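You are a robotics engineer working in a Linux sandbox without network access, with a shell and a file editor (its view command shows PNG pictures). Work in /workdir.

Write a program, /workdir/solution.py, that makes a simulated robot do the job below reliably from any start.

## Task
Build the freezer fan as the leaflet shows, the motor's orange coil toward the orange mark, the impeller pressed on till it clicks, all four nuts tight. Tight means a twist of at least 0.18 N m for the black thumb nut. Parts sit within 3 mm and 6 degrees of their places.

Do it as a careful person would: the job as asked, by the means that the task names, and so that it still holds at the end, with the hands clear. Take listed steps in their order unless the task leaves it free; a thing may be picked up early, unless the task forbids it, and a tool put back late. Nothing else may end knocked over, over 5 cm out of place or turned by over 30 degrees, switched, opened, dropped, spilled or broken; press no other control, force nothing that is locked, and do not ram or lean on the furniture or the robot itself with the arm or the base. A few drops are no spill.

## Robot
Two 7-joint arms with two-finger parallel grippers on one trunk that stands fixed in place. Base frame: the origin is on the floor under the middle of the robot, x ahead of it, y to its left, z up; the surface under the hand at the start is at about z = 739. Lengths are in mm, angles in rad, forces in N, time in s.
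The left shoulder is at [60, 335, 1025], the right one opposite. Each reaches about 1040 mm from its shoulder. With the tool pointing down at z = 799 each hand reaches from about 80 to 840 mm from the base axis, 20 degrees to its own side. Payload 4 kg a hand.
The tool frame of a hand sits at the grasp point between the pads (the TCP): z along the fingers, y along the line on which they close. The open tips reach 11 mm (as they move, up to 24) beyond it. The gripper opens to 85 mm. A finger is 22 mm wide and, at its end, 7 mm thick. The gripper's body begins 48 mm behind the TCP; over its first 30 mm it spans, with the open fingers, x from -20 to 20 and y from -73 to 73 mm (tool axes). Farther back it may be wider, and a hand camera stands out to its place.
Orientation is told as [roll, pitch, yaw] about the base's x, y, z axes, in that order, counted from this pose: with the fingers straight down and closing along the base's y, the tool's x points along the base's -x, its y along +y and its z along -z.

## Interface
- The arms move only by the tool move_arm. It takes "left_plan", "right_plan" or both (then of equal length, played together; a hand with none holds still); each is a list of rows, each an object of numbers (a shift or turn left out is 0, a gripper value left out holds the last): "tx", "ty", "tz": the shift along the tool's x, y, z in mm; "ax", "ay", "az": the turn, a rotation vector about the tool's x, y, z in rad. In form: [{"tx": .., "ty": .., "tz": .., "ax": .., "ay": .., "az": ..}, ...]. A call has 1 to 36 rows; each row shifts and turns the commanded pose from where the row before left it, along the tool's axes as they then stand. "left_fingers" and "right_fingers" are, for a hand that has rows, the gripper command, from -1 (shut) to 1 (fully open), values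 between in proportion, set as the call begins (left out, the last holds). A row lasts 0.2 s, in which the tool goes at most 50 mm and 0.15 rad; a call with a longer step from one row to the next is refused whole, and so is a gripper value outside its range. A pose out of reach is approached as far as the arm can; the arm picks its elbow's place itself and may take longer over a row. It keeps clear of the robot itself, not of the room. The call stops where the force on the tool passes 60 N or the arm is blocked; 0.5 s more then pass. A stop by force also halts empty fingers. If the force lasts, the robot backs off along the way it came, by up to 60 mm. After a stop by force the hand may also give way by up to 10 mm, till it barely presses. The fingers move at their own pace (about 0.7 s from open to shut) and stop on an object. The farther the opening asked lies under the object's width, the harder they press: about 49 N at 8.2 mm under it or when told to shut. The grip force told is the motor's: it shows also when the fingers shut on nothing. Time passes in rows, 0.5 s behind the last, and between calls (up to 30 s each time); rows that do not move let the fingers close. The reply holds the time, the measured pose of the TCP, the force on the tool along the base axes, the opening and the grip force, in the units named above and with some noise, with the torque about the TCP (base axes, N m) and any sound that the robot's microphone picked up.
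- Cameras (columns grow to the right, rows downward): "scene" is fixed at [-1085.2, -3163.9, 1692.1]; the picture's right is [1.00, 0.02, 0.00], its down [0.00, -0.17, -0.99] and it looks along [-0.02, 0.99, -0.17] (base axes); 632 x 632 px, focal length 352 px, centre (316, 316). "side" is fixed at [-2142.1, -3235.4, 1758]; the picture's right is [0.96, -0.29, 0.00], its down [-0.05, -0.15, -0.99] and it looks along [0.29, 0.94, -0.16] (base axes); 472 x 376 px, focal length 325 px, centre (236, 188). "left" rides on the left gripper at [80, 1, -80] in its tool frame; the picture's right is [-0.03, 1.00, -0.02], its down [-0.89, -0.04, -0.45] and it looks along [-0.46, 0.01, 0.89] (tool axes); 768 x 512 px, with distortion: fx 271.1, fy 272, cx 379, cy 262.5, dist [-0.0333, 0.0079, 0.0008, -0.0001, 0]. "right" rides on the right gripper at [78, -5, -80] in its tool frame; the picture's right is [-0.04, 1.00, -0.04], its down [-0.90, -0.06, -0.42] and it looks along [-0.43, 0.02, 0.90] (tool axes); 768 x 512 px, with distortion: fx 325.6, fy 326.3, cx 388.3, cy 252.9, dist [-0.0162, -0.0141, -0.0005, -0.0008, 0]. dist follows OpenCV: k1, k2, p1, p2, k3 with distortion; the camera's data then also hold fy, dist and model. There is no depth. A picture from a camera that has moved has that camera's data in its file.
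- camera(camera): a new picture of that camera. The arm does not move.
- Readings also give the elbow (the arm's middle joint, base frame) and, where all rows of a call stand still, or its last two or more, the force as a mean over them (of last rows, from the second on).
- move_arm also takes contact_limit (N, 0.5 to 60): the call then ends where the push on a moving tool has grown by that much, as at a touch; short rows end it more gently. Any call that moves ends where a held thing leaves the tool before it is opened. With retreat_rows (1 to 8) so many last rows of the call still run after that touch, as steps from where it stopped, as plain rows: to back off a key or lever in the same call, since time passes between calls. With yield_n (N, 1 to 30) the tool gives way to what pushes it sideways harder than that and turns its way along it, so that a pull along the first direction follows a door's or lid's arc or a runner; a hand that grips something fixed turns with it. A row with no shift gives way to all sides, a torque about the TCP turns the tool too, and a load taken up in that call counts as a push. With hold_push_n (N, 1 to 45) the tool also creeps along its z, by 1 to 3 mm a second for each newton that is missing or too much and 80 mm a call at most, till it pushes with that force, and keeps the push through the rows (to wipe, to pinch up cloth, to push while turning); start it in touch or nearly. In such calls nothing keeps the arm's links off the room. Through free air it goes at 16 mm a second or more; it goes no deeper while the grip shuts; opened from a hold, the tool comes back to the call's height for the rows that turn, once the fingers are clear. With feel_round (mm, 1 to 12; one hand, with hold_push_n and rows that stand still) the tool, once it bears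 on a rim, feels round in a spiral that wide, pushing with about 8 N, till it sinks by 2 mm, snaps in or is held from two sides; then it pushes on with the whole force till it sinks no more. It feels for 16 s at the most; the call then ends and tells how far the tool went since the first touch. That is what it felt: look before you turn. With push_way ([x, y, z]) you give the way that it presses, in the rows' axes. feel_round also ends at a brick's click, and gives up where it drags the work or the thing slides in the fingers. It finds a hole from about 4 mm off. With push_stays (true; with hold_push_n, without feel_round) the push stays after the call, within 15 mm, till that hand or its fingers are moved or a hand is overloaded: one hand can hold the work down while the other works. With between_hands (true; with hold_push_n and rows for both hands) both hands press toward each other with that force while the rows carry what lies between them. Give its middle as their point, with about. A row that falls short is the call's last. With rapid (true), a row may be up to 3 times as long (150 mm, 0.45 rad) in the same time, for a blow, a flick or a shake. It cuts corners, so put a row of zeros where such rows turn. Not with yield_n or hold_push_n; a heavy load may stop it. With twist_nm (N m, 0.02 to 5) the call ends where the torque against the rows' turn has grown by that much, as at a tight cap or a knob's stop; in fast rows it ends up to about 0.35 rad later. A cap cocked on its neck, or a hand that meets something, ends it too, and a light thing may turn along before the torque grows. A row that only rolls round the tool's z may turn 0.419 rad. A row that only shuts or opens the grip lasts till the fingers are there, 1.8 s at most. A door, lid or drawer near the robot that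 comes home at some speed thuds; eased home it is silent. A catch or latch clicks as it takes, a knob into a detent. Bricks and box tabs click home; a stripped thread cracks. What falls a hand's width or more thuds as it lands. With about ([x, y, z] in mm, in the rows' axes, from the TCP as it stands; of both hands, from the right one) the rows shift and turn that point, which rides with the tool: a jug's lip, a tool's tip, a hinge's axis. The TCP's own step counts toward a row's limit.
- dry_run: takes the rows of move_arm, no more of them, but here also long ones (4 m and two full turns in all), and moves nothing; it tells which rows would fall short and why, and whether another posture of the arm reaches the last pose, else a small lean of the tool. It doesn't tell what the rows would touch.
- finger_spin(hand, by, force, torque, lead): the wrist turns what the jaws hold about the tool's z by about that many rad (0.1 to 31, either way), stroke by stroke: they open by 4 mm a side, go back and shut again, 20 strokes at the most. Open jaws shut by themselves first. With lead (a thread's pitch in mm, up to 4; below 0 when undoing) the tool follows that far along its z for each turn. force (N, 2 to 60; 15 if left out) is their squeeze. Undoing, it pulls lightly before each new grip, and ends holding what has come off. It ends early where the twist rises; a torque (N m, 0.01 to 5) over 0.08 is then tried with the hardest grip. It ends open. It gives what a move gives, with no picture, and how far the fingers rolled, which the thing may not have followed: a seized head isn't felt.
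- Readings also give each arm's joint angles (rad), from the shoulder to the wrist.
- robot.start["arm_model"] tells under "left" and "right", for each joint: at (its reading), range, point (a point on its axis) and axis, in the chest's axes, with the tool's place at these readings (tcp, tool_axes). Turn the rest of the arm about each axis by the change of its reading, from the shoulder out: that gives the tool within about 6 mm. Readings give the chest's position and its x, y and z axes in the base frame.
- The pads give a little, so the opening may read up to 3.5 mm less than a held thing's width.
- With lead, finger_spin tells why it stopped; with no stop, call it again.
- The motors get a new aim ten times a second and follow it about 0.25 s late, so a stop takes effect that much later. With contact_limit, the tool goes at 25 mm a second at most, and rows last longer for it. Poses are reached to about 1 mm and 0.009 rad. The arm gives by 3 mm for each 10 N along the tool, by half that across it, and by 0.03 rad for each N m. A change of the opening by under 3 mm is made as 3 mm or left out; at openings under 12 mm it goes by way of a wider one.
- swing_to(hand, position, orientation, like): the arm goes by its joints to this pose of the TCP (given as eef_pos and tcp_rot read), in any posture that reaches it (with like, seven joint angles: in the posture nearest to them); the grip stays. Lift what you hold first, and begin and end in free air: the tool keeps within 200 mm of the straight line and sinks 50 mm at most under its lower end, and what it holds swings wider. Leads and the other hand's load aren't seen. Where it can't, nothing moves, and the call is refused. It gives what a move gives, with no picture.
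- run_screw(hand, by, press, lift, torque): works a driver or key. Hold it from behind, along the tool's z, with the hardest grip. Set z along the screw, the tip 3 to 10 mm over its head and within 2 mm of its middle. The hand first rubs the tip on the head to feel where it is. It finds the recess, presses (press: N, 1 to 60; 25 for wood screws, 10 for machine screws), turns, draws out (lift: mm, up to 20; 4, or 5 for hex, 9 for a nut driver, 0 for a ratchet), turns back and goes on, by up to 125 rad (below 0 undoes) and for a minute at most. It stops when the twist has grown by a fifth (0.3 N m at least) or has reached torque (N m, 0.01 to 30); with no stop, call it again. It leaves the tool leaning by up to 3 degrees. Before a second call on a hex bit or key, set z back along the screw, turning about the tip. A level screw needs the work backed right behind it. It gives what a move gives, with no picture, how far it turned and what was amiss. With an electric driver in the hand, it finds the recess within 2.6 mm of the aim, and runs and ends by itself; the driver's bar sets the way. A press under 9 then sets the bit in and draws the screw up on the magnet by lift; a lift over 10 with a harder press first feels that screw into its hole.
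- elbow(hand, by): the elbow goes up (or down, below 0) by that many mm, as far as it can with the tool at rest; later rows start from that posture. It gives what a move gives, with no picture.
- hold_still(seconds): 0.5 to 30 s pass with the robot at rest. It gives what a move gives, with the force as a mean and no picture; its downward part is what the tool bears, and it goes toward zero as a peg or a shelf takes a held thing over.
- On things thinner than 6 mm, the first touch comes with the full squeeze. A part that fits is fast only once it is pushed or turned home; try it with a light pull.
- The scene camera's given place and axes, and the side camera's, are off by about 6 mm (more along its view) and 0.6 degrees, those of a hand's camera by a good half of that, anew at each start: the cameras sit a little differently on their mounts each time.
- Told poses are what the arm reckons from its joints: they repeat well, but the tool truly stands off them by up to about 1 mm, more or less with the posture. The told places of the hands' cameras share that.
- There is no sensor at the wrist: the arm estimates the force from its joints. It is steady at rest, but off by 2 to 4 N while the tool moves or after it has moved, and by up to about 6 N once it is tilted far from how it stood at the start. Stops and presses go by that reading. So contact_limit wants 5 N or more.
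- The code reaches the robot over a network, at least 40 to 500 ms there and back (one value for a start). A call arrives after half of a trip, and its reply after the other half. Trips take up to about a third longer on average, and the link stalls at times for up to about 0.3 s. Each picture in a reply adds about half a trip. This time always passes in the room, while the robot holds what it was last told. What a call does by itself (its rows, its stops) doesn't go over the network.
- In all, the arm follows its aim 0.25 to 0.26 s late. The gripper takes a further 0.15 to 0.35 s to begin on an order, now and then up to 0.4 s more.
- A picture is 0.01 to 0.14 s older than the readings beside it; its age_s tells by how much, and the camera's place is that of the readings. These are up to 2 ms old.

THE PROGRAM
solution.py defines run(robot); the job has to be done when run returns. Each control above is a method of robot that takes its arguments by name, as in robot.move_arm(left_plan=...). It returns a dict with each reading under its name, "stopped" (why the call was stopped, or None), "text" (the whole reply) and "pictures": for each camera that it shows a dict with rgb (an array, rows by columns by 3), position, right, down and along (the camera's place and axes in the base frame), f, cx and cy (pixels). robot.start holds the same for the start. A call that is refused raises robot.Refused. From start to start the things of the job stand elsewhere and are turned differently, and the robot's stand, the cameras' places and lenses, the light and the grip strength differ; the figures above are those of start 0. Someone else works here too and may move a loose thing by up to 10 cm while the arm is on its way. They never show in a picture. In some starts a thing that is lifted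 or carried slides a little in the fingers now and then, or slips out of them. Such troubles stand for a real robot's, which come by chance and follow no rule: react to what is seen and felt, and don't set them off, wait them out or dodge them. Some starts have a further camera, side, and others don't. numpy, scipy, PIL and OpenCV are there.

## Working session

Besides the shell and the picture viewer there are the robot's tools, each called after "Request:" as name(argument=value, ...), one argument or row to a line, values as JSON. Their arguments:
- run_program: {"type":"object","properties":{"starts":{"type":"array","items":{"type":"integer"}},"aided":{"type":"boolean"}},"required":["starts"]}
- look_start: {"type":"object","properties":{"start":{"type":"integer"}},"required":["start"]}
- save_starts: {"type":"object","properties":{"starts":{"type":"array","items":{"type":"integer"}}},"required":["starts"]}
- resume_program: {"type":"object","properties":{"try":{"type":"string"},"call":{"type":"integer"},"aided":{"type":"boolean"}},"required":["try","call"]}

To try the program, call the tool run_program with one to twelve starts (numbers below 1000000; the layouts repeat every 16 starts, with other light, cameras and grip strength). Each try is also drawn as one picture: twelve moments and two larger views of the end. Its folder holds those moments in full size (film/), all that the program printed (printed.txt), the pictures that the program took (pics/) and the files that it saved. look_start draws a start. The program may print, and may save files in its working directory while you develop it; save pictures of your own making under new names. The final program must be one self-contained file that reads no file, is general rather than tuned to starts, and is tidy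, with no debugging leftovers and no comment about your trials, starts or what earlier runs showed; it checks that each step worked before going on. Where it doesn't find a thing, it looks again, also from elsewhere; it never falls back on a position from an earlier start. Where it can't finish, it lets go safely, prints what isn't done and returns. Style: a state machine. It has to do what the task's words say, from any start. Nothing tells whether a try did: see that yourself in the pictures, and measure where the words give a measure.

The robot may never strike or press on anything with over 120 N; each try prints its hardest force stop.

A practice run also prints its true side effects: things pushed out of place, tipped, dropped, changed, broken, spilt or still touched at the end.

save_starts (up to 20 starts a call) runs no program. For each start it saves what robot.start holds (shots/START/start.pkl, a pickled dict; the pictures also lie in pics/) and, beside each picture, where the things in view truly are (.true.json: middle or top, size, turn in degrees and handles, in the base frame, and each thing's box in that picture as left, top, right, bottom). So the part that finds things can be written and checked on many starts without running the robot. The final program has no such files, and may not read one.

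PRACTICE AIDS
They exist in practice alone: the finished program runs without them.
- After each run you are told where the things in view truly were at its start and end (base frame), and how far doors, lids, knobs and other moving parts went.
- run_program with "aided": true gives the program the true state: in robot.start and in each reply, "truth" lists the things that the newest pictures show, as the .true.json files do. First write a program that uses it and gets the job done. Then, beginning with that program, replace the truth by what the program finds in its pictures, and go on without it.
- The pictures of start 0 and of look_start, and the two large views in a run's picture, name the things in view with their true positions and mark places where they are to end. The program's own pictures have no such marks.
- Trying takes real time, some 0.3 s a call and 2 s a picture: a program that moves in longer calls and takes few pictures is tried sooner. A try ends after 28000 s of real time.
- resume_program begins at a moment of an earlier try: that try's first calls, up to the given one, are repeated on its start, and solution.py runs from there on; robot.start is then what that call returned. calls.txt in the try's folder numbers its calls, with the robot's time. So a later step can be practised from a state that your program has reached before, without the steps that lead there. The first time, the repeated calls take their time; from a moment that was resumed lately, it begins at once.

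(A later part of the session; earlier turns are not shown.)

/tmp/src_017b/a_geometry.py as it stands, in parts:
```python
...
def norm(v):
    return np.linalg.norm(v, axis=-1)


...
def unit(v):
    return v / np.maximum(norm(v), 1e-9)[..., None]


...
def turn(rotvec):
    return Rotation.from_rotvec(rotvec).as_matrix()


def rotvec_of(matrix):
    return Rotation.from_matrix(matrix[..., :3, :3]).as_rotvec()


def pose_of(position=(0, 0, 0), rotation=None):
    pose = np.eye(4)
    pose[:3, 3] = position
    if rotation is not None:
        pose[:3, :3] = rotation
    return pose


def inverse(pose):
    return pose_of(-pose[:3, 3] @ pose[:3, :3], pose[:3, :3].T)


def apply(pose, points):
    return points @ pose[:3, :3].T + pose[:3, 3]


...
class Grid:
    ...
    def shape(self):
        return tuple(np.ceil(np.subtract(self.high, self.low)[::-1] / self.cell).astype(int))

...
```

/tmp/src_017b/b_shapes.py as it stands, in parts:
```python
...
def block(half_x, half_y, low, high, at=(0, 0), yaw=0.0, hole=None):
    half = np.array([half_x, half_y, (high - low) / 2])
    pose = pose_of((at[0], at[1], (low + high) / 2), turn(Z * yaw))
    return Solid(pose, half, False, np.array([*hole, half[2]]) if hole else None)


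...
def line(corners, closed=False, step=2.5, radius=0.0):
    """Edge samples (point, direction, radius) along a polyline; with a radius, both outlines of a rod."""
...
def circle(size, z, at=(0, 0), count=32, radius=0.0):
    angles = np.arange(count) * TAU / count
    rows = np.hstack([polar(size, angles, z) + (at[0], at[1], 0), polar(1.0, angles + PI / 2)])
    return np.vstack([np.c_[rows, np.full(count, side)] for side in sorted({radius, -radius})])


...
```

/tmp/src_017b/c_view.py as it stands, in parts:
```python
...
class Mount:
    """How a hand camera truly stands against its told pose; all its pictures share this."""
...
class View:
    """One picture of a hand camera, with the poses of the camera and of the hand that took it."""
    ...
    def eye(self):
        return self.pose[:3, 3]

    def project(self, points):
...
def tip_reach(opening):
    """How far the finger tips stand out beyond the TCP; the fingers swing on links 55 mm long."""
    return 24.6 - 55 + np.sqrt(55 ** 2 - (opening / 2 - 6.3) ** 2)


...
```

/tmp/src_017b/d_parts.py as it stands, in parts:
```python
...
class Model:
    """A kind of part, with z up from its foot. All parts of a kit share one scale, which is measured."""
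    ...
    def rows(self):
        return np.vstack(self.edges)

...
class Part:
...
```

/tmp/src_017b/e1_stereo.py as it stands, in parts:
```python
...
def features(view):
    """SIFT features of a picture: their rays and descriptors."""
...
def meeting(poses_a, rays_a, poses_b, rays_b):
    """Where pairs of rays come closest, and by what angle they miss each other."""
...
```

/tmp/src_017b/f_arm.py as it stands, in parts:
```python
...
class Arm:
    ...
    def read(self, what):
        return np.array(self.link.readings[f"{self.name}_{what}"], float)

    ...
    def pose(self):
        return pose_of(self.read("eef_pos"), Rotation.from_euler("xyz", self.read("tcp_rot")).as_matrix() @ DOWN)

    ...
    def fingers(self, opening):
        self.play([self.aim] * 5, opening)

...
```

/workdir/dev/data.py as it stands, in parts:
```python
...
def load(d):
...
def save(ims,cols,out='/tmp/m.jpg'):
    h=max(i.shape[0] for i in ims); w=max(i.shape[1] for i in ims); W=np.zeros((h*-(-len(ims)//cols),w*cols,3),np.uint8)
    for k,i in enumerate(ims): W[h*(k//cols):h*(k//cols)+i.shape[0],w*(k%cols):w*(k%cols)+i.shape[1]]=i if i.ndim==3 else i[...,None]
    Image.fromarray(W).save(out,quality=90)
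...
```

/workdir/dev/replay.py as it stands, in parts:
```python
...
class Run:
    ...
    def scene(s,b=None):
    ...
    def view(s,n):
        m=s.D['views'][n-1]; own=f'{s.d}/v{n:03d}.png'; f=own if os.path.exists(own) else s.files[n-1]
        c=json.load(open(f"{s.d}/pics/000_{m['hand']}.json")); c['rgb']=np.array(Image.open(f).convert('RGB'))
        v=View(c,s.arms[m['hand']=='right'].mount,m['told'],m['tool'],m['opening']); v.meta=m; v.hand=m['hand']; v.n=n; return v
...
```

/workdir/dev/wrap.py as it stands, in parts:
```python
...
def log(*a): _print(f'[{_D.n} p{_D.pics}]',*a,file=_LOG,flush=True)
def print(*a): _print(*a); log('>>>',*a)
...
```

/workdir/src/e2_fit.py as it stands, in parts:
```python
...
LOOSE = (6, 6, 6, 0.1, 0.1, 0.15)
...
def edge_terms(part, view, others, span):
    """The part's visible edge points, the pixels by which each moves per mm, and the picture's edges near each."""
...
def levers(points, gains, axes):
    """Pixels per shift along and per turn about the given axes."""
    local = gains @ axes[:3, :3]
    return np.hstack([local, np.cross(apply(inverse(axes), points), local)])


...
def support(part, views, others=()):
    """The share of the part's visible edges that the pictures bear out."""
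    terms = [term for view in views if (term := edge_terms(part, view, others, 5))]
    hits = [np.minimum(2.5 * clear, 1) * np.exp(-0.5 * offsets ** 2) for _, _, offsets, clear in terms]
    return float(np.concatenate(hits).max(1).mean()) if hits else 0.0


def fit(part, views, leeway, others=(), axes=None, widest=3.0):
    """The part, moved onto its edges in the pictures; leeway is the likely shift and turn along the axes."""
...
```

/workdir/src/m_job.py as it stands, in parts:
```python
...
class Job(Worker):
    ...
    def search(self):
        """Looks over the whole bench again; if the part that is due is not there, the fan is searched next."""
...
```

```bash
cd /workdir && cat dev/replay.py dev/data.py dev/zerr.py; cat src/b_shapes.py | sed -n 60,108p; ls runs/018_start179/pics | head -5; ls runs | tr '\n' ' '; df -h /workdir | tail -1
```

```text
# rebuilds scene, arms and views of a logged run
exec(open('/workdir/dev/data.py').read())
class FakeLink:
    readings={}
class Run:
    def __init__(s,d):
        s.d=d if '/' in d else glob.glob(f'/workdir/runs/{d}')[0]; s.D=D=pickle.load(open(s.d+'/state.pkl','rb'))
        s.bench=Bench.__new__(Bench); vars(s.bench).update(D['bench'] or {})
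        if D['bench']: s.bench.leaflet=Solid(**s.bench.leaflet)
        s.arms=[]
        for a in D['arms']:
            arm=Arm.__new__(Arm); vars(arm).update(a); arm.mount=Mount(a['mount']); arm.link=FakeLink(); arm.aim=arm.home; s.arms.append(arm)
        s.files=[f for f in sorted(glob.glob(s.d+'/pics/*.png')) if not os.path.basename(f).startswith('000')]
        s.truth=D['truth']; s.states=D['states']
    def scene(s,b=None):
        b=b or s.states[0][1]
        S=Scene(s.bench,Part(plate_model().sized(b['scale']),b['plate']))
        if hasattr(s,'models'): S.models=s.models
        s.models=S.models
        S.loose=[Part(S.models[k],p) for k,p in b['loose']]
        for k,p in b['fitted'].items(): S.record(STEPS[k],Part(S.models[STEPS[k].kind],b['plate']@p))
        S.load=b['load'] and Part(S.models[b['load'][0]],b['load'][1])
        return S
    def view(s,n):
        m=s.D['views'][n-1]; own=f'{s.d}/v{n:03d}.png'; f=own if os.path.exists(own) else s.files[n-1]
        c=json.load(open(f"{s.d}/pics/000_{m['hand']}.json")); c['rgb']=np.array(Image.open(f).convert('RGB'))
        v=View(c,s.arms[m['hand']=='right'].mount,m['told'],m['tool'],m['opening']); v.meta=m; v.hand=m['hand']; v.n=n; return v
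    def at(s,n): return s.scene(s.D['views'][n-1]['scene'])
def ps(p): return f'{p[:3,3].round(1)} y{np.degrees(yaw_of(p)):.1f} t{np.degrees(tilt_of(p)):.1f}'
def cs(c): return c and f'{c.arm.name[0]} {c.cost:.1f} {"" if c.to_seat else "VIA "}w{c.width:.0f} lean {np.degrees([lean_of(c.tool_at(c.origin)),lean_of(c.tool_at(c.target))]).round()}' or 'NONE'
import glob,json,pickle,os,time,sys
from PIL import Image
exec(compile(''.join(open(f).read() for f in sorted(glob.glob('/workdir/src/*.py'))),'SRC','exec'))
np.set_printoptions(precision=2,suppress=True,linewidth=200)
KEYS={'plate':'base plate','cushion':'cushion','fan motor':'motor','ring':'drip ring','impeller':'impeller','spacer':'spacer','shroud':'shroud','fan guard':'guard','nut':'nut'}
def kind(t):
    for k,v in KEYS.items():
        if t['name'].endswith(k): return v
def load(d):
    META,T=pickle.load(open(f'{d}/meta.pkl','rb'))
    fs=[f for f in sorted(glob.glob(f'{d}/pics/*.png')) if not os.path.basename(f).startswith('000')]
    V=[]; MT={'left':Mount(),'right':Mount()}
    for m,f in zip(META,fs):
        assert m['hand'] in f
        c=json.load(open(f[:-4]+'.json')); c['rgb']=np.array(Image.open(f).convert('RGB'))
        v=View(c,MT[m['hand']],m['pose'],m['tool'],m['opening']); v.meta=m; v.tag=m['tag']; v.hand=m['hand']; v.file=f; V.append(v)
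    return V,T
FULL=[d for d in sorted(glob.glob('/workdir/runs/01[12]_start*')) if len(glob.glob(d+'/pics/*.png'))>60]
def save(ims,cols,out='/tmp/m.jpg'):
    h=max(i.shape[0] for i in ims); w=max(i.shape[1] for i in ims); W=np.zeros((h*-(-len(ims)//cols),w*cols,3),np.uint8)
    for k,i in enumerate(ims): W[h*(k//cols):h*(k//cols)+i.shape[0],w*(k%cols):w*(k%cols)+i.shape[1]]=i if i.ndim==3 else i[...,None]
    Image.fromarray(W).save(out,quality=90)
MK={m.name:m for m in (f() for f in(plate_model,cushion_model,motor_model,ring_model,impeller_model,spacer_model,shroud_model,guard_model,nut_model))}
def true_part(t,scale):
    k=kind(t); m=MK[k].sized(scale); ya=np.radians(t['yaw']+(6 if k=='impeller' else 0)); c=np.array(t['centre'],float)
    if t['tilt']>45: 
        R=turn(Z*ya)@turn(Y*PI/2); return Part(m,pose_of(c-R@(Z*m.cloud[:,2].max()/2),R))
    p=pose_of((*c[:2],c[2]-m.cloud[:,2].max()/2),turn(Z*ya))
    return Part(m,p@pose_of((0,8.5*scale*(k=='motor'),0)))
def overlay(part,v,others=(),size=300,text=''):
    P=part.outline(v.eye)[0][part.visible(v,others)]; uv=v.project(P)
    if len(uv)<8: return np.zeros((size,size,3),np.uint8)
    _,_,o,c=edge_terms(part,v,others,5); W=(np.minimum(2.5*c,1)*np.exp(-.5*o**2)).max(1)
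    c=(uv.min(0)+uv.max(0))/2;k=size*.8/np.ptp(uv,axis=0).max();M=np.array([[k,0,size/2-k*c[0]],[0,k,size/2-k*c[1]]])
    im=cv2.warpAffine((255*(v.rgb/255)**.75).astype(np.uint8),M,(size,size),flags=cv2.INTER_CUBIC)
    for p,w in zip((uv-c)*k+size/2,W): cv2.circle(im,tuple(np.round(p).astype(int)),1,(0,255,0) if w>.5 else (255,0,255),-1)
    cv2.putText(im,text,(3,12),0,.45,(255,255,0),1)
    return im
import re,sys,glob,numpy as np
np.set_printoptions(precision=1,suppress=True)
for d in [d for p in sys.argv[1:] for d in sorted(glob.glob('/workdir/runs/'+p))]:
    E={}; arm=None
    for l in open(d+'/log.txt'):
        if m:=re.search(r'\d ([lr]) move_a',l): arm=m[1]
        if m:=re.search(r'\]  (track|identify|in_hand):.*TRUTH d=\[([^\]]*)\]',l): E.setdefault((m[1],arm if m[1]!='track' else ''),[]).append(np.array(m[2].split(),float))
    print(d[14:],' '.join(f'{k[0][:5]}{k[1]} {np.median(v,0)[2]:+.1f}±{np.std(np.array(v)[:,2].clip(-5,5)):.1f}' for k,v in sorted(E.items())))
            points = np.vstack([polar(r, np.linspace(0, TAU, int(TAU * r / step) + 3)[1:], z)
                                for r in radii for z in spread(self.half[2])])
        else:
            points = np.array(list(itertools.product(*map(spread, self.half))))
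        points = apply(self.pose, points)
        return points[np.abs(self.distance(points)) < 0.01]


def block(half_x, half_y, low, high, at=(0, 0), yaw=0.0, hole=None):
    half = np.array([half_x, half_y, (high - low) / 2])
    pose = pose_of((at[0], at[1], (low + high) / 2), turn(Z * yaw))
    return Solid(pose, half, False, np.array([*hole, half[2]]) if hole else None)


def tube(radius, low, high, at=(0, 0), bore=0.0):
    solid = block(radius, radius, low, high, at, hole=(bore, bore) if bore else None)
    solid.round = True
    return solid


def line(corners, closed=False, step=2.5, radius=0.0):
    """Edge samples (point, direction, radius) along a polyline; with a radius, both outlines of a rod."""
    corners = np.array(corners, float)
    rows = []
    for a, b in list(zip(corners, np.roll(corners, -1, 0)))[:None if closed else -1]:
        count = max(1, round(float(norm(b - a)) / step))
        for share, side in itertools.product((np.arange(count) + 0.5) / count, sorted({radius, -radius})):
            rows.append([*(a + share * (b - a)), *unit(b - a), side])
    return np.array(rows)


def circle(size, z, at=(0, 0), count=32, radius=0.0):
    angles = np.arange(count) * TAU / count
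    rows = np.hstack([polar(size, angles, z) + (at[0], at[1], 0), polar(1.0, angles + PI / 2)])
    return np.vstack([np.c_[rows, np.full(count, side)] for side in sorted({radius, -radius})])


def rod(radius, low, high, at=(0, 0), step=2.5):
    return line([(at[0], at[1], low), (at[0], at[1], high)], step=step, radius=radius)


def corners_of(half_x, half_y, at=(0, 0)):
    return np.array([(1, 1), (-1, 1), (-1, -1), (1, -1)]) * (half_x, half_y) + at


def frame(half_x, half_y, z, at=(0, 0), step=2.5):
    return line([(*corner, z) for corner in corners_of(half_x, half_y, at)], True, step)


000_left.json
000_left.png
000_right.json
000_right.png
000_scene.json
002_start0 003_start0 005_start0 006_start0 007_start0 008_start0 009_start0 010_start0 011_start12 011_start13 011_start15 011_start2 011_start3 011_start4 011_start5 011_start8 012_start0 013_start0 014_start160 014_start166 015_start160 015_start161 015_start162 015_start163 015_start164 015_start165 015_start166 015_start175 016_start163 017_start160 017_start164 017_start165 017_start167 017_start168 017_start169 017_start170 017_start171 017_start172 017_start174 018_start164 018_start165 018_start168 018_start171 018_start173 018_start177 018_start178 018_start179 018_start182 018_start191 /dev/vda        252G  5.4G   76G   7% /
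```

```bash
cd /workdir && cat src/e4_find.py
```

```text
# ----------------------------------------------------------------------------------- finding parts

CONTRASTS = {"white": 0.2, "black": 0.22, "green": 0.12, "orange": 0.4, "grey": 0.15, "wiry": 0.12}
SEEN = 0.42  # the support from which a part counts as being there


def best_views(views, point, count=6):
    """The views that show a point largest and most from above."""
    showing = [view for view in views if view.shows(point)]
    return sorted(showing, key=lambda view: norm(view.eye - point) ** 3 / (view.eye - point)[2] ** 2)[:count]


def topside(part):
    """Points under the coloured surface that is seen from above."""
    probes = apply(part.pose, part.model.probes)
    cover = part.crossed(part.middle + (0.01, 0.01, 2000), probes, part.model.painted)
    return probes[cover < np.percentile(cover, 3) + 2]


def background(values, known, reach):
    """The median around each cell; unknown cells count as high and low in turn, which leaves it unbiased."""
    levels = np.where(known, np.clip(128 + 60 * (values - (usual := np.median(values[known]))), 0, 255),
                      255 * (np.indices(values.shape).sum(0) % 2))
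    return usual + (cv2.medianBlur(np.uint8(levels), 2 * reach + 1) - 127.5) / 60


def hunches(model, rest, views, floor, region):
    """Spots of the floor where something of the model's size and colour stands out, the clearest first."""
    face = topside(Part(model, model.lying(rest, 0.0, np.zeros(3))))
    size = norm(face[:, :2]).max() / MAP.cell
    total, weights = np.zeros((2, *MAP.shape), np.float32)
    for view in views:
        tint, weight = laid_flat(view, view.tint(model.colour), floor + face[:, 2].mean())
        total += weight * np.clip(tint - background(tint, weight > 0, int(2 * size) + 5), 0, 0.7)
        weights += weight
    reach = int(size) + 4
    ring_of = np.rint(norm(np.indices((2 * reach + 1,) * 2).T - reach)).astype(int)
    rings = np.rint(norm(face[:, :2]) / MAP.cell).astype(int)
    kernel = blur(np.bincount(rings, minlength=2 * reach)[ring_of] / np.bincount(ring_of.ravel())[ring_of] / len(rings), 1.0)
    match = cv2.filter2D(region * total / (weights + 0.15), -1, kernel - 0.7 * kernel.mean())
    peaks = (match > 0.03) & (match >= cv2.dilate(match, disc(2 + size / 4)))
    return MAP.points(floor)[peaks][np.argsort(-match[peaks])]


def best_match(parts, shifts, views):
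    """Of a part in several turns about the vertical, each shifted in several ways, the one whose edges match best."""
    above = parts[0].middle + (0.01, 0.01, 2000)
    open_rows = np.flatnonzero(parts[0].crossed(above, parts[0].outline(above, 1.2)[0]) < 12)
    chosen = np.random.default_rng(0).permutation(open_rows)[:140]
    score, shifts = np.zeros((len(parts), len(shifts))), np.float32(shifts)
    for view in views:
        points, along = (np.concatenate([rows[chosen] for rows in both]) for both in zip(*(part.outline(view.eye) for part in parts)))
        pixels, gains = view.project(points), view.gains(points)
        u, v = unit(np.einsum("nij,nj->ni", gains, along)).T
        wanted = np.float32(np.c_[v * v - u * u, -2 * u * v] * view.shows(points)[:, None])
        grain = sample(view.grain, np.float32(pixels[:, None]) + shifts @ np.float32(gains.transpose(0, 2, 1)))
        score += (grain[..., 0] * wanted[:, :1] + grain[..., 1] * wanted[:, 1:]).reshape(len(parts), len(chosen), -1).sum(1)
    best, shift = np.unravel_index(np.argmax(score), score.shape)
    return Part(parts[0].model, pose_of(shifts[shift]) @ parts[best].pose)


def lay_near(model, rest, spot, views, floor):
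    """The part on one of its faces near a spot, on one of the floor's levels there."""
    step, count = 2 + model.radius / 80, int(3 + model.radius / 14)
    across = np.arange(-count, count + 1) * step
    under = floor[MAP.index(spot + polar(0.6 * model.radius, np.arange(8) * TAU / 8))] - spot[2]
    parts = [Part(model, model.lying(rest, yaw, spot)) for yaw in np.arange(0, model.sector(rest), 1.8 * step / model.radius)]
    return best_match(parts, list(itertools.product(across, across, np.unique(np.round([0, *under])))), views)


def refit(part, views, others=(), leeway=LOOSE):
    """The best of several fits that start around the part's pose, and its support."""
    shifts = [np.zeros(3), *polar(3.5, np.arange(6) * TAU / 6), *polar(7, (np.arange(6) + 0.5) * TAU / 6)]
    fits = [fit(Part(part.model, pose_of(shift) @ part.pose), views, leeway, others) for shift in shifts]
    best = fit(max(fits, key=lambda each: support(each, views, others)), views, leeway, others, widest=1.5)
    return best, support(best, views, others)


def levelled(part, views, others):
    """The part set level, unless the pictures clearly show that it is tilted."""
    about = pose_of(part.middle)
    axis = part.pose[:3, 2] * np.sign(part.pose[2, 2])
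    level = fit(part.moved(about @ pose_of(rotation=turn(swing(axis, Z))) @ inverse(about)), views, LEVEL, others, widest=1.5)
    return level if part.upright and support(level, views, others) > support(part, views, others) - 0.04 else part


def in_hand(load, view, others):
    """The load, in the tool's frame, as the picture shows it between the pads: it may have slid or swung there."""
    pinch = view.tool @ pose_of(Z * (tip_reach(view.opening) - 5))

    def tried(x, z, swung, leeway):
        start = pinch @ nudge((x, 0, z, 0, swung, 0)) @ inverse(pinch) @ view.tool @ load.pose
        part = fit(Part(load.model, start), [view], leeway, others, pinch)
        sideways = norm((part.cloud - apply(view.tool, load.cloud))[:, :2]).mean()
        return support(part, [view], others) - 0.015 * min(sideways, 5), part

    slips = itertools.product((-4, 0, 4), (-4, 0, 4, 8), (-0.15, 0, 0.15))
    score, kept = tried(0, 0, 0, HELD)
    rival, slipped = max((tried(*slip, SLIPPED) for slip in slips), key=lambda pair: pair[0])
    apart = norm(view.project(kept.outline(view.eye)[0]) - view.project(slipped.outline(view.eye)[0]))
    clearly = rival > score + 0.08 and apart[slipped.visible(view, others)].mean() > 2
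    stirred = rival > score - 0.04 and norm(kept.middle - apply(view.tool, load.middle)) > 1.7
    return (slipped if clearly or stirred else kept).moved(inverse(view.tool))


def contrast(part, views, others=()):
    """By how much the part has more of its colour than what lies around it, in units of the least that is usual."""
    probes, gaps = topside(part), []
    for view in views:
        hidden = part.crossed(view.eye, probes, part.model.plain) + sum(other.crossed(view.eye, probes) for other in others)
        inside = probes[view.shows(probes) & (hidden < 3)]
        around = part.middle + polar(part.model.radius + 5, np.arange(24) * TAU / 24) @ view.pose[:3, :3].T
        if len(inside) > 3 and (shown := view.shows(around)).sum() > 5:
            tint = view.tint(part.model.colour)
            gaps.append(sample(tint, view.project(inside)[None]).mean() - np.median(sample(tint, view.project(around[shown])[None])))
    return float(np.median(gaps)) / CONTRASTS[part.model.colour] if gaps else 0.0


def likelihood(part, views, others):
    """The part's support, less a little if it does not stand the usual way up."""
    return support(part, views, others) - (0.0 if part.upright else part.model.doubt)


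def overlap(part, other):
    """Whether two parts would be in each other's way."""
    if norm(part.middle - other.middle) > part.model.radius + other.model.radius:
        return False
    return (other.model.distance(apply(inverse(other.pose), part.cloud[::5])) < 0.1).mean() > 0.12 or \
        (part.model.distance(apply(inverse(part.pose), other.cloud[::5])) < -2.5).sum() > 3


def caught(part, views, others, level):
    """A part that left the fingers at its pose, where it has come to rest under there, perhaps askew; or None."""
    chance, across, found = np.random.default_rng(0), np.arange(-15, 16, 3.0), [(0.0, None)]
    shifts = list(itertools.product(across, across, (-3, 0, 3)))
    for drop in np.linspace(0, part.cloud[:, 2].min() - level, 40):
        guess = part.moved(pose_of(-Z * drop))
        for size in chance.choice((0.05, 0.2, 0.35)) * np.array([1, 0.4, 0.2]):
            about = pose_of(guess.middle)
            tipped = [guess.moved(about @ pose_of(rotation=turn(by)) @ inverse(about)) for by in chance.normal(0, size, (30, 3))]
            guess = best_match([guess, *tipped], shifts, views)
        guess = fit(fit(guess, views, LOOSE, others), views, LOOSE, others)
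        if not any(overlap(guess, other) for other in others):
            found.append((support(guess, views, others), guess))
    score, best = max(found, key=lambda pair: pair[0])
    return best if score > SEEN else None


def sightings(model, rests, views, floor, region, others, count=1):
    """Up to so many parts of a kind that the pictures show in a region, the surest first."""
    found = []
    for rest in rests:
        for spot in hunches(model, rest, views, floor, region)[:3 + 2 * count]:
            if near := best_views(views, spot):
                part = fit(lay_near(model, rest, spot, near, floor), near, RESTING, others)
                found.append((likelihood(part, near, others) * min(1.0, contrast(part, near, others)), part))
    kept = []
    for score, part in sorted(found, key=lambda pair: -pair[0]):
        if score > 0.33 and len(kept) < count and not any(overlap(part, other) for other in [*others, *kept]):
            kept.append(part)
    return kept
```

```bash
cd /workdir && cat > /tmp/f1.py <<'E'
exec(open('/workdir/dev/replay.py').read())
R=Run('018_start164')
ims=[]
for hand in ('right',):
    V=[v for n in range(1,41) if (v:=R.view(n)).hand==hand]
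    print([round(v.opening,1) for v in V])
    med=np.median([v.rgb for v in V],0).astype(np.uint8); v=V[0]
    for side in (-1,1):
        tip=tip_reach(85)
        P=np.array([(x,side*y,z) for x in(-11,11) for y in (42.5,49.5) for z in (tip,tip-38)])
        uv=v.project(apply(v.tool,P)); c=(uv.min(0)+uv.max(0))/2; size=700;k=size*.8/np.ptp(uv,axis=0).max();M=np.array([[k,0,size/2-k*c[0]],[0,k,size/2-k*c[1]]])
        im=cv2.warpAffine((255*(med/255)**.6).astype(np.uint8),M,(size,size),flags=cv2.INTER_CUBIC)
        for p in (uv-c)*k+size/2: cv2.circle(im,tuple(np.round(p).astype(int)),3,(255,0,255),-1)
        ims.append(im)
save(ims,2)
E
python /tmp/f1.py
```

```text
[85.2, 85.2, 85.2, 85.2, 85.2, 85.2, 85.2, 85.2, 85.2, 85.2, 85.2, 85.2, 85.2, 85.2, 85.2, 85.2, 85.2, 85.2, 85.2, 85.2]
```

View /tmp/m.jpg

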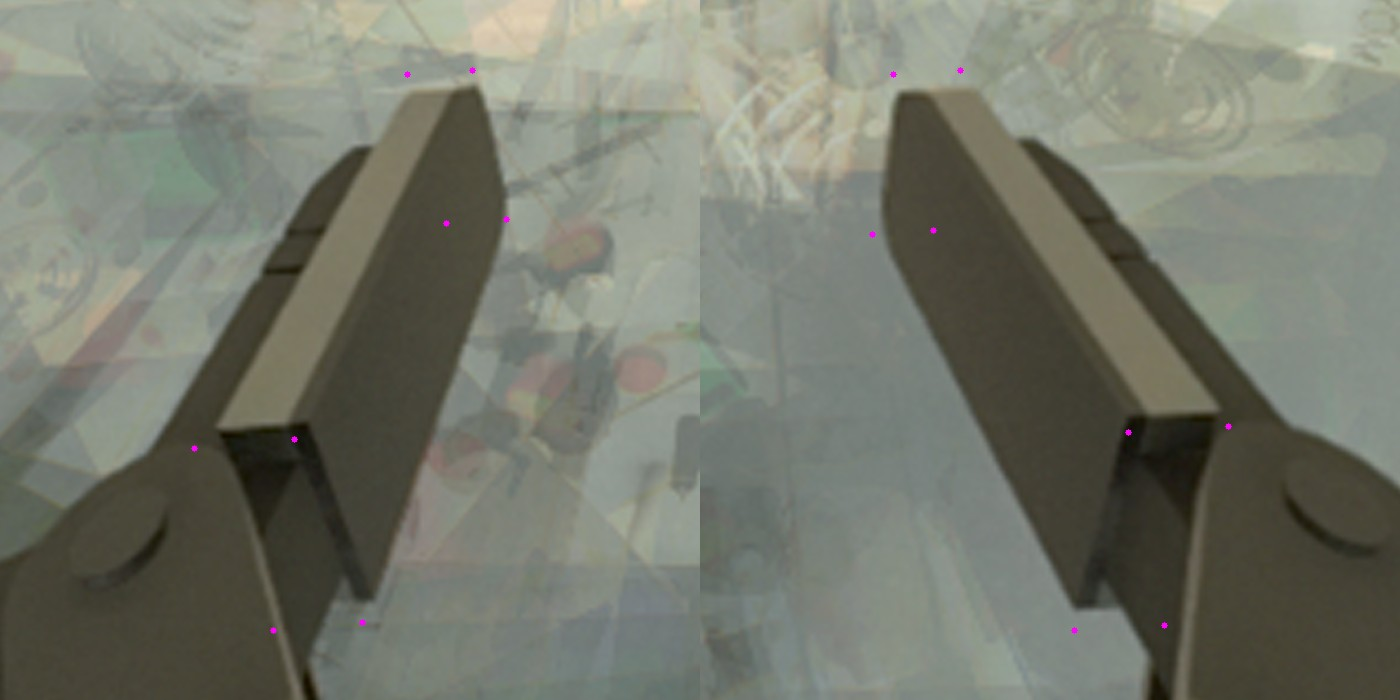

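```bash
cd /workdir && cat > dev/fing0.py <<'E'
exec(open('/workdir/dev/replay.py').read())
out=[]
for d in sorted(glob.glob('/workdir/runs/01[4578]_start*')):
    if not os.path.exists(d+'/state.pkl'): continue
    try:
        R=Run(d); A=[R.view(n) for n in range(1,31)]
    except Exception as e: print(d,repr(e)); continue
    for hand in ('left','right'):
        V=[v for v in A if v.hand==hand]; v=V[0]
        cams=np.array([inverse(w.tool)@w.told for w in V]); cam=pose_of(cams[:,:3,3].mean(0),Rotation.from_matrix(cams[:,:3,:3]).mean().as_matrix())
        c=json.load(open(f"{d}/pics/000_{hand}.json")); c['rgb']=np.median([w.rgb for w in V],0).astype(np.uint8)
        out.append(dict(run=d[-12:],hand=hand,pic=c,cam=cam,error=v.mount.error,opening=np.mean([w.opening for w in V]),spread=cams[:,:3,3].std(0),six=np.median([w.rgb for w in V[:6]],0).astype(np.uint8)))
pickle.dump(out,open('/workdir/dev/fingers.pkl','wb')); print(len(out),np.mean([o['spread'] for o in out],0),[round(o['opening'],1) for o in out])
E
python dev/fing0.py
cat > dev/fing1.py <<'E'
exec(open('/workdir/dev/replay.py').read())
O=pickle.load(open('/workdir/dev/fingers.pkl','rb'))
def fm(p):
    xn,xf,yi,ym,yo,zb,zt,zi=p
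    E=[]
    for s in (1,-1):
        E+=[line([(xn,s*yo,-24),(xn,s*yo,7)],step=2),line([(xn,s*ym,-24),(xn,s*ym,7)],step=2),line([(xn,s*44.5,zb),(xn,s*48.5,zb)],step=.6),
            line([(xn,s*43.5,zt),(xn,s*48.5,zt)],step=.8),line([(8,s*yi,zi),(-8,s*yi,zi)],step=2),line([(xf,s*yi,-24),(xf,s*yi,6)],step=2)]
    return Model('f','black',[block(1,1,-200,-199)],[],E,[])
p=np.array([11,-11,42.5,43.5,49.5,-26,9,9.])
V=[View(o['pic'],Mount(o['error']),o['cam'],pose_of(),85.) for o in O]
for v in V: v.unhidden=np.ones(v.rgb.shape[:2],np.uint8)
P=[pose_of() for v in V]
LW=(1.5,1.5,1.5,.006,.006,.006)
for it in range(8):
    m=fm(p); A=np.zeros((8,8)); b=np.zeros(8); S=[]
    for k,v in enumerate(V):
        part=fit(Part(m,pose_of()),[v],LW,axes=pose_of(),widest=4); P[k]=part.pose; S.append(support(part,[v]))
        pts,g,off,cl=edge_terms(part,v,(),5); w=cl*np.exp(-.5*(off/1.2)**2); t=w.sum(1); aim=(w*off).sum(1)/(t+1e-9); tr=.3*t/(t+.15)
        assert len(pts)==len(m.rows)
        J=np.array([((fm(p+.01*e).rows[:,:3]-m.rows[:,:3])*100*g).sum(1) for e in np.eye(8)]).T; L=levers(pts,g,pose_of())
        gone=np.r_[part.pose[:3,3],rotvec_of(part.pose)]; K=1/np.square(LW)
        H=np.linalg.inv((L.T*tr)@L+np.diag(K)); C=(J.T*tr)@L
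        A+=(J.T*tr)@J-C@H@C.T; b+=(J.T*tr)@aim-C@H@((L.T*tr)@aim-K*gone)
    # gauge: xn=11, yi=42.5
    G=np.zeros(8); G[[0,2]]=1e4
    p=p+np.linalg.solve(A+np.diag(G+.1),b)
    N=np.array([np.r_[q[:3,3],np.degrees(rotvec_of(q))] for q in P]); print(p,np.mean(S).round(2),min(S),N.mean(0),N.std(0))
for o,n,s in zip(O,N,S):
    if o['run'][:3]=='018' or s<.7: print(o['run'],o['hand'],n,round(s,2))
E
python dev/fing1.py
```

```text
56 [0.2  0.21 0.2 ] [np.float64(85.2), np.float64(85.2), np.float64(85.3), np.float64(85.3), np.float64(85.2), np.float64(85.2), np.float64(85.1), np.float64(85.1), np.float64(85.0), np.float64(85.0), np.float64(85.2), np.float64(85.2), np.float64(85.3), np.float64(85.3), np.float64(85.1), np.float64(85.1), np.float64(85.2), np.float64(85.2), np.float64(85.2), np.float64(85.2), np.float64(85.2), np.float64(85.2), np.float64(85.2), np.float64(85.2), np.float64(85.1), np.float64(85.1), np.float64(85.0), np.float64(85.0), np.float64(85.3), np.float64(85.3), np.float64(85.1), np.float64(85.1), np.float64(85.3), np.float64(85.3), np.float64(85.2), np.float64(85.2), np.float64(85.2), np.float64(85.2), np.float64(85.2), np.float64(85.2), np.float64(85.1), np.float64(85.1), np.float64(85.1), np.float64(85.1), np.float64(85.3), np.float64(85.3), np.float64(85.0), np.float64(85.0), np.float64(85.2), np.float64(85.2), np.float64(85.2), np.float64(85.2), np.float64(85.3), np.float64(85.3), np.float64(85.2), np.float64(85.2)]
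[ 11.   -10.69  42.5   44.04  49.14 -26.81   7.15  10.22] 0.61 0.49186164319180653 [ 0.03  0.17 -0.93 -0.03 -0.16  0.03] [0.39 0.27 0.69 0.04 0.07 0.04]
[ 11.   -10.68  42.5   44.07  49.14 -26.81   7.13  10.37] 0.96 0.9326969813240039 [ 0.04  0.16  0.01 -0.02 -0.01  0.03] [0.39 0.28 0.71 0.03 0.04 0.04]
[ 11.   -10.68  42.5   44.07  49.14 -26.81   7.13  10.38] 0.96 0.9298428749481084 [ 0.03  0.16  0.   -0.02 -0.02  0.03] [0.39 0.28 0.71 0.03 0.04 0.04]
[ 11.   -10.68  42.5   44.07  49.14 -26.81   7.13  10.38] 0.96 0.9294313094547524 [ 0.03  0.16 -0.   -0.02 -0.02  0.03] [0.39 0.28 0.71 0.03 0.04 0.04]
[ 11.   -10.68  42.5   44.07  49.14 -26.81   7.13  10.38] 0.96 0.9295648972615351 [ 0.03  0.16 -0.   -0.02 -0.02  0.03] [0.39 0.28 0.71 0.03 0.04 0.04]
[ 11.   -10.68  42.5   44.07  49.14 -26.81   7.13  10.38] 0.96 0.9295754331794147 [ 0.03  0.16 -0.   -0.02 -0.02  0.03] [0.39 0.28 0.71 0.03 0.04 0.04]
[ 11.   -10.68  42.5   44.07  49.14 -26.81   7.13  10.38] 0.96 0.9295947681544238 [ 0.03  0.16 -0.   -0.02 -0.02  0.03] [0.39 0.28 0.71 0.03 0.04 0.04]
[ 11.   -10.68  42.5   44.07  49.14 -26.81   7.13  10.38] 0.96 0.9295703493041267 [ 0.03  0.16 -0.   -0.02 -0.02  0.03] [0.39 0.28 0.71 0.03 0.04 0.04]
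018_start164 left [ 0.3   0.18  0.3  -0.05 -0.07  0.03] 0.94
018_start164 right [ 0.13  0.21  0.78 -0.06 -0.07  0.06] 0.95
018_start165 left [ 0.13  0.59  0.39  0.    0.01 -0.01] 0.97
018_start165 right [-0.04  0.69  0.3   0.07 -0.01 -0.08] 0.95
018_start168 left [-0.18  0.11  1.07 -0.01  0.02  0.07] 0.99
018_start168 right [-0.09  0.31  0.52 -0.04  0.02  0.03] 0.96
018_start171 left [ 0.25 -0.06 -0.01 -0.   -0.04 -0.01] 0.94
018_start171 right [ 0.15 -0.13  0.74 -0.02 -0.07 -0.01] 0.97
018_start173 left [ 0.24  0.13  0.63  0.02 -0.02 -0.  ] 0.95
018_start173 right [ 0.1   0.04  0.64 -0.02 -0.03  0.02] 0.96
018_start177 left [-0.21 -0.09 -0.03 -0.04 -0.02  0.07] 0.96
018_start177 right [-0.15  0.39  0.2   0.03  0.01 -0.01] 0.96
018_start178 left [ 0.47 -0.1   0.07 -0.   -0.05  0.02] 0.95
018_start178 right [-0.2  -0.33  0.78 -0.01  0.02 -0.02] 0.96
018_start179 left [-1.14 -0.21  0.83  0.    0.02 -0.01] 0.96
018_start179 right [-0.6   0.67  0.31 -0.   -0.03  0.02] 0.94
018_start182 left [-0.01 -0.15  0.45 -0.04  0.05  0.1 ] 0.97
018_start182 right [-0.09  0.27  0.43 -0.03  0.02 -0.01] 0.97
018_start191 left [ 0.54 -0.03 -0.01 -0.01 -0.02  0.01] 0.97
018_start191 right [ 0.48 -0.34  0.13 -0.02  0.05  0.02] 0.97
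```

```bash
cd /workdir && cat > dev/cal0.py <<'E'
# caches feature pairs, finger pixels and identify cases for each run
exec(open('/workdir/dev/replay.py').read())
import re
def pairs_of(views):
    found, pairs = [features(view) for view in views], []
    for (a, (rays_a, codes_a)), (b, (rays_b, codes_b)) in itertools.combinations(zip(views, found), 2):
        unlike = 1 - codes_a @ codes_b.T
        nearest, second = np.partition(unlike, 1, axis=1)[:, :2].T
        partners = rays_b[unlike.argmin(1)]
        points, miss = meeting(a.told, rays_a, b.told, partners)
        good = np.flatnonzero((nearest < 0.55 * second) & (np.abs(miss) < 0.03) & (points[:, 2] > 680))
        pairs += [(a.told, rays_a[k], b.told, partners[k], min(1, 40 / len(good)),a.n,b.n) for k in good]
    return list(map(np.array, zip(*pairs)))
out={}
for d in sorted(glob.glob('/workdir/runs/01[78]_start*')):
    R=Run(d); A=[v for n in range(1,41) if not (v:=R.view(n)).meta['scene']]
    cases=[]
    for l in open(d+'/log.txt'):
        if m:=re.search(r'p(\d+)\]  identify: ([a-z ]+) \[([^\]]*)\].*TRUTH d=\[([^\]]*)\]',l):
            n=int(m[1]); pos=np.array(m[3].split(),float); e=np.array(m[4].split(),float)
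            if n<len(R.D['views']) and norm(e)<7:
                c=[p for k,p in R.D['views'][n]['scene']['loose'] if k==m[2] and norm(p[:3,3]-pos)<.2]
                if c: cases.append((n,m[2],c[0],e,R.D['views'][n-1]['hand']))
    out[d[-12:]]=dict(pairs={h:pairs_of([v for v in A if v.hand==h]) for h in('left','right')},cases=cases,last=A[-1].n)
    print(d,len(A),len(cases),[len(p[0]) for p in out[d[-12:]]['pairs'].values()],flush=True)
pickle.dump(out,open('/workdir/dev/cal.pkl','wb'))
E
time python dev/cal0.py
```

```text
/workdir/runs/017_start160 40 15 [1645, 3138]
/workdir/runs/017_start164 40 12 [2030, 2932]
/workdir/runs/017_start165 40 16 [1553, 2530]
/workdir/runs/017_start167 40 14 [2788, 2850]
/workdir/runs/017_start168 40 13 [3198, 2007]
/workdir/runs/017_start169 40 15 [2695, 2856]
/workdir/runs/017_start170 40 15 [3599, 1985]
/workdir/runs/017_start171 40 14 [1793, 2091]
/workdir/runs/017_start172 40 14 [2777, 2507]
/workdir/runs/017_start174 40 15 [1796, 2141]
/workdir/runs/018_start164 40 15 [1942, 2941]
/workdir/runs/018_start165 40 16 [2026, 2523]
/workdir/runs/018_start168 40 14 [3335, 2083]
/workdir/runs/018_start171 40 14 [1863, 2148]
/workdir/runs/018_start173 40 15 [2152, 2988]
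/workdir/runs/018_start177 40 14 [2520, 1955]
/workdir/runs/018_start178 40 14 [2695, 4130]
/workdir/runs/018_start179 40 10 [1412, 2753]
/workdir/runs/018_start182 40 14 [2251, 3740]
/workdir/runs/018_start191 40 14 [3628, 3501]
real	1m59.652s
user	2m33.663s
sys	0m6.864s
```

```bash
cd /workdir && cat > dev/cal1.py <<'E'
exec(open('/workdir/dev/replay.py').read())
C=pickle.load(open('/workdir/dev/cal.pkl','rb')); F={(o['run'],o['hand']):o for o in pickle.load(open('/workdir/dev/fingers.pkl','rb'))}
def fm(p):
    xn,xf,yi,ym,yo,zb,zt,zi=p
    E=[]
    for s in (1,-1):
        E+=[line([(xn,s*yo,-24),(xn,s*yo,5)],step=2),line([(xn,s*ym,-24),(xn,s*ym,5)],step=2),line([(xn,s*44.5,zb),(xn,s*48.5,zb)],step=.6),
            line([(xn,s*43.5,zt),(xn,s*48.5,zt)],step=.8),line([(6,s*yi,zi),(-6,s*yi,zi)],step=2),line([(xf,s*yi,-24),(xf,s*yi,5)],step=2)]
    return Model('f','black',[block(1,1,-200,-199)],[],E,[])
M=fm([11,-10.68,42.5,44.07,49.14,-26.81,7.13,10.38])
def fingers(o):
    v=View(o['pic'],Mount(o['error']),o['cam'],pose_of(),85.); v.unhidden=np.ones(v.rgb.shape[:2],np.uint8)
    part=fit(Part(M,pose_of()),[v],(1.5,1.5,1.5,.006,.006,.006),axes=pose_of(),widest=4)
    part=fit(part,[v],(3,3,3,.03,.03,.03),axes=pose_of(),widest=1.5)
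    P=M.rows[::4,:3]
    return P,unit(apply(inverse(v.pose)@part.pose,P)),o['cam']
def cal(pairs,fi,w):
    told_a, rays_a, told_b, rays_b, weights=pairs[:5]
    def met(numbers):
        error = pose_of(4 * numbers[:3], turn(0.008 * numbers[3:]))
        return error, *meeting(told_a @ error, rays_a, told_b @ error, rays_b)
    def misfit(numbers, usual):
        error,_,miss = met(numbers)
        return np.r_[np.sign(miss) * np.sqrt(0.3 * weights * np.log1p((miss / usual) ** 2)), numbers,w*(unit(apply(inverse(fi[2]@error),fi[0]))-fi[1]).ravel()]
    best = np.zeros(6)
    for usual in (0.008, 0.002):
        best = least_squares(misfit, best, args=(usual,)).x
    return met(best)[0]
def evaluate(MT):
    names=list(next(iter(MT.values()))); E={}
    for run,c in C.items():
        R=Run(run); S=R.scene()
        for n,k,pose,e,hand in c['cases']:
            V=[R.view(i) for i in (n-2,n-1,n)]; part=Part(S.models[k],pose)
            for name in names:
                V[0].mount.error=MT[run,hand][name]; q=fit(fit(part,V,LOOSE),V,LOOSE,widest=1.5)
                E.setdefault((run,hand),{}).setdefault(name,[]).append([*(e+q.middle-part.middle),support(q,V)])
    print(' '*14,*[f'{n:>16s}' for n in names])
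    for key,e in E.items(): print(key[0][2:],key[1][0],len(e[names[0]]),*[f"{np.median(e[n],0)[2]:+5.1f} {np.sqrt(np.mean(np.square(e[n])[:,:2].sum(1))):.1f} {np.mean(e[n],0)[3]:.3f} |" for n in names])
    for n in names:
        A=np.vstack([e[n] for e in E.values()]); md=np.array([np.median(e[n],0) for e in E.values() if len(e[n])>2]); print(n,'mean',A.mean(0).round(3).tolist(),'std',A.std(0),'per arm std',md.std(0),'worst',np.abs(md[:,2]-md[:,2].mean()).max().round(2))
if __name__=='__main__':
    MT={}
    for run,c in C.items():
        for hand,pairs in c['pairs'].items():
            o=F[run,hand]; fi=fingers(o)
            MT[run,hand]={'run':o['error'],**{f'w{w}':cal(pairs,fi,w) for w in (0,500,2000,8000)}}
    pickle.dump(MT,open('/tmp/mt.pkl','wb')); evaluate(MT)
E
time python dev/cal1.py
```

```text
                            run               w0             w500            w2000            w8000
7_start160 r 9  +0.0 1.0 0.739 |  -1.1 1.0 0.724 |  -0.4 1.0 0.737 |  -0.4 1.0 0.730 |  -0.3 1.0 0.726 |
7_start160 l 6  +0.4 0.8 0.734 |  -0.0 0.8 0.717 |  +0.9 0.8 0.713 |  +1.0 0.8 0.709 |  +1.1 0.8 0.704 |
7_start164 l 9  -2.0 1.3 0.701 |  -0.8 1.3 0.727 |  +0.1 1.3 0.675 |  +0.1 1.3 0.666 |  -0.0 1.3 0.668 |
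7_start164 r 3  -0.3 2.0 0.747 |  +0.3 2.0 0.728 |  -0.4 1.9 0.725 |  -0.4 1.9 0.715 |  -0.6 1.9 0.713 |
7_start165 l 9  -0.5 0.7 0.740 |  +1.1 0.8 0.738 |  +0.5 0.7 0.721 |  +0.6 0.7 0.721 |  +0.7 0.7 0.716 |
7_start165 r 7  +0.5 0.8 0.683 |  +0.6 0.8 0.679 |  +0.4 0.8 0.690 |  +0.4 0.8 0.690 |  +0.4 0.8 0.691 |
7_start167 l 8  -0.2 0.8 0.757 |  -0.7 0.7 0.740 |  -0.3 0.7 0.750 |  -0.1 0.7 0.738 |  +0.1 0.7 0.734 |
7_start167 r 6  +0.7 0.8 0.727 |  +0.2 0.7 0.719 |  +0.2 0.7 0.726 |  +0.2 0.7 0.723 |  +0.3 0.7 0.724 |
7_start168 l 8  +0.7 0.4 0.799 |  -0.3 0.4 0.809 |  +0.3 0.4 0.808 |  +0.3 0.4 0.807 |  +0.5 0.4 0.806 |
7_start168 r 5  +0.9 1.1 0.762 |  -1.3 1.1 0.762 |  -0.2 1.1 0.758 |  -0.1 1.1 0.758 |  -0.1 1.1 0.759 |
7_start169 l 8  -1.8 1.3 0.754 |  -0.2 1.2 0.776 |  -0.5 1.2 0.774 |  -0.5 1.2 0.771 |  -0.5 1.2 0.770 |
7_start169 r 7  -2.6 0.5 0.692 |  +0.1 0.5 0.732 |  +0.1 0.5 0.735 |  +0.1 0.5 0.727 |  +0.1 0.5 0.729 |
7_start170 l 8  +0.8 0.6 0.731 |  -0.1 0.6 0.741 |  -0.1 0.6 0.733 |  -0.1 0.6 0.729 |  -0.0 0.6 0.728 |
7_start170 r 7  +0.9 1.0 0.756 |  -0.9 1.0 0.754 |  +0.5 1.0 0.763 |  +0.6 1.0 0.763 |  +0.6 1.0 0.762 |
7_start171 l 8  +1.4 1.0 0.694 |  -0.8 0.9 0.714 |  -0.3 0.9 0.721 |  -0.3 0.9 0.721 |  -0.3 0.9 0.721 |
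7_start171 r 6  +1.6 0.9 0.707 |  -0.5 1.1 0.681 |  +0.6 1.0 0.730 |  +0.6 1.0 0.730 |  +0.6 1.0 0.731 |
7_start172 l 8  -0.1 0.6 0.776 |  -0.1 0.6 0.779 |  +0.1 0.6 0.773 |  +0.1 0.6 0.771 |  +0.2 0.6 0.770 |
7_start172 r 6  +0.3 0.4 0.697 |  -0.5 0.4 0.726 |  +0.0 0.4 0.728 |  +0.1 0.4 0.725 |  +0.2 0.4 0.726 |
7_start174 l 7  -1.2 0.9 0.755 |  +0.4 0.9 0.723 |  +0.3 0.9 0.751 |  +0.4 0.9 0.747 |  +0.3 0.9 0.750 |
7_start174 r 8  -0.4 1.0 0.772 |  +0.0 1.0 0.769 |  -0.0 1.0 0.763 |  -0.0 1.0 0.760 |  -0.1 1.0 0.763 |
8_start164 l 9  -0.2 1.3 0.727 |  -0.4 1.3 0.718 |  +0.3 1.2 0.695 |  +0.3 1.2 0.687 |  +0.2 1.2 0.690 |
8_start164 r 6  -0.8 1.7 0.730 |  +0.6 1.8 0.696 |  -0.2 1.7 0.695 |  -0.3 1.7 0.685 |  -0.5 1.7 0.684 |
8_start165 l 9  -0.2 0.8 0.702 |  -0.2 0.8 0.754 |  +0.3 0.8 0.746 |  +0.3 0.8 0.744 |  +0.5 0.8 0.740 |
8_start165 r 7  +0.4 0.8 0.677 |  +0.0 0.7 0.704 |  +0.3 0.7 0.710 |  +0.3 0.7 0.710 |  +0.4 0.8 0.710 |
8_start168 l 8  -0.0 0.4 0.799 |  -0.4 0.4 0.800 |  +0.5 0.5 0.798 |  +0.5 0.5 0.796 |  +0.7 0.5 0.795 |
8_start168 r 6  -0.3 1.0 0.753 |  -2.2 1.0 0.755 |  -0.2 1.0 0.764 |  -0.1 1.0 0.764 |  -0.1 1.0 0.763 |
8_start171 l 8  -0.5 0.9 0.716 |  -1.2 1.0 0.700 |  -0.4 1.0 0.717 |  -0.4 0.9 0.718 |  -0.3 0.9 0.718 |
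8_start171 r 6  +0.2 0.9 0.723 |  -0.2 1.0 0.645 |  +0.6 0.9 0.716 |  +0.6 0.9 0.722 |  +0.6 0.9 0.723 |
8_start173 l 9  -0.7 0.7 0.703 |  +0.1 0.7 0.695 |  +0.1 0.7 0.701 |  +0.1 0.7 0.702 |  +0.2 0.7 0.702 |
8_start173 r 6  -0.6 0.6 0.768 |  -0.9 0.6 0.701 |  +0.1 0.7 0.757 |  +0.1 0.7 0.758 |  +0.0 0.7 0.761 |
8_start177 l 8  +0.4 1.0 0.738 |  -1.1 1.0 0.734 |  -0.1 1.0 0.743 |  -0.1 1.0 0.740 |  -0.1 1.0 0.742 |
8_start177 r 6  +0.4 0.4 0.719 |  -0.5 0.4 0.743 |  +0.2 0.5 0.745 |  +0.2 0.5 0.745 |  +0.3 0.5 0.745 |
8_start178 l 8  -2.1 1.1 0.696 |  -1.1 1.2 0.706 |  -1.4 1.2 0.705 |  -1.4 1.2 0.704 |  -1.6 1.2 0.702 |
8_start178 r 6  +0.5 1.0 0.674 |  -0.0 0.9 0.666 |  +0.7 1.0 0.707 |  +0.8 1.0 0.712 |  +0.9 1.0 0.713 |
8_start179 l 8  +2.8 1.6 0.566 |  +0.5 1.3 0.690 |  +1.4 1.4 0.663 |  +1.5 1.4 0.659 |  +1.7 1.4 0.659 |
8_start179 r 2  +0.8 1.6 0.805 |  -0.0 1.6 0.827 |  -0.1 1.6 0.821 |  -0.2 1.6 0.821 |  -0.3 1.6 0.823 |
8_start182 l 8  -0.1 0.5 0.783 |  -0.4 0.5 0.792 |  +0.1 0.5 0.798 |  +0.2 0.5 0.793 |  +0.5 0.5 0.792 |
8_start182 r 6  +0.6 0.6 0.689 |  +0.4 0.6 0.697 |  +0.6 0.6 0.695 |  +0.6 0.6 0.695 |  +0.8 0.6 0.693 |
8_start191 l 8  -0.5 0.7 0.774 |  -0.1 0.7 0.769 |  +0.2 0.7 0.762 |  +0.3 0.7 0.761 |  +0.4 0.7 0.762 |
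8_start191 r 6  -0.4 0.5 0.724 |  +0.4 0.5 0.716 |  +0.4 0.5 0.723 |  +0.4 0.5 0.724 |  +0.9 0.5 0.716 |
run mean [-0.07, -0.24, -0.08, 0.728] std [0.55 0.71 1.12 0.08] per arm std [0.43 0.66 1.01 0.05] worst 2.86
w0 mean [-0.063, -0.224, -0.276, 0.731] std [0.55 0.7  0.74 0.08] per arm std [0.44 0.67 0.64 0.05] worst 1.88
w500 mean [-0.091, -0.224, 0.13, 0.735] std [0.54 0.7  0.61 0.08] per arm std [0.44 0.66 0.46 0.04] worst 1.53
w2000 mean [-0.092, -0.222, 0.158, 0.732] std [0.54 0.7  0.63 0.08] per arm std [0.44 0.66 0.48 0.04] worst 1.59
w8000 mean [-0.096, -0.222, 0.21, 0.732] std [0.55 0.7  0.69 0.08] per arm std [0.44 0.66 0.55 0.04] worst 1.78
real	1m43.313s
user	1m53.703s
sys	0m0.591s
```

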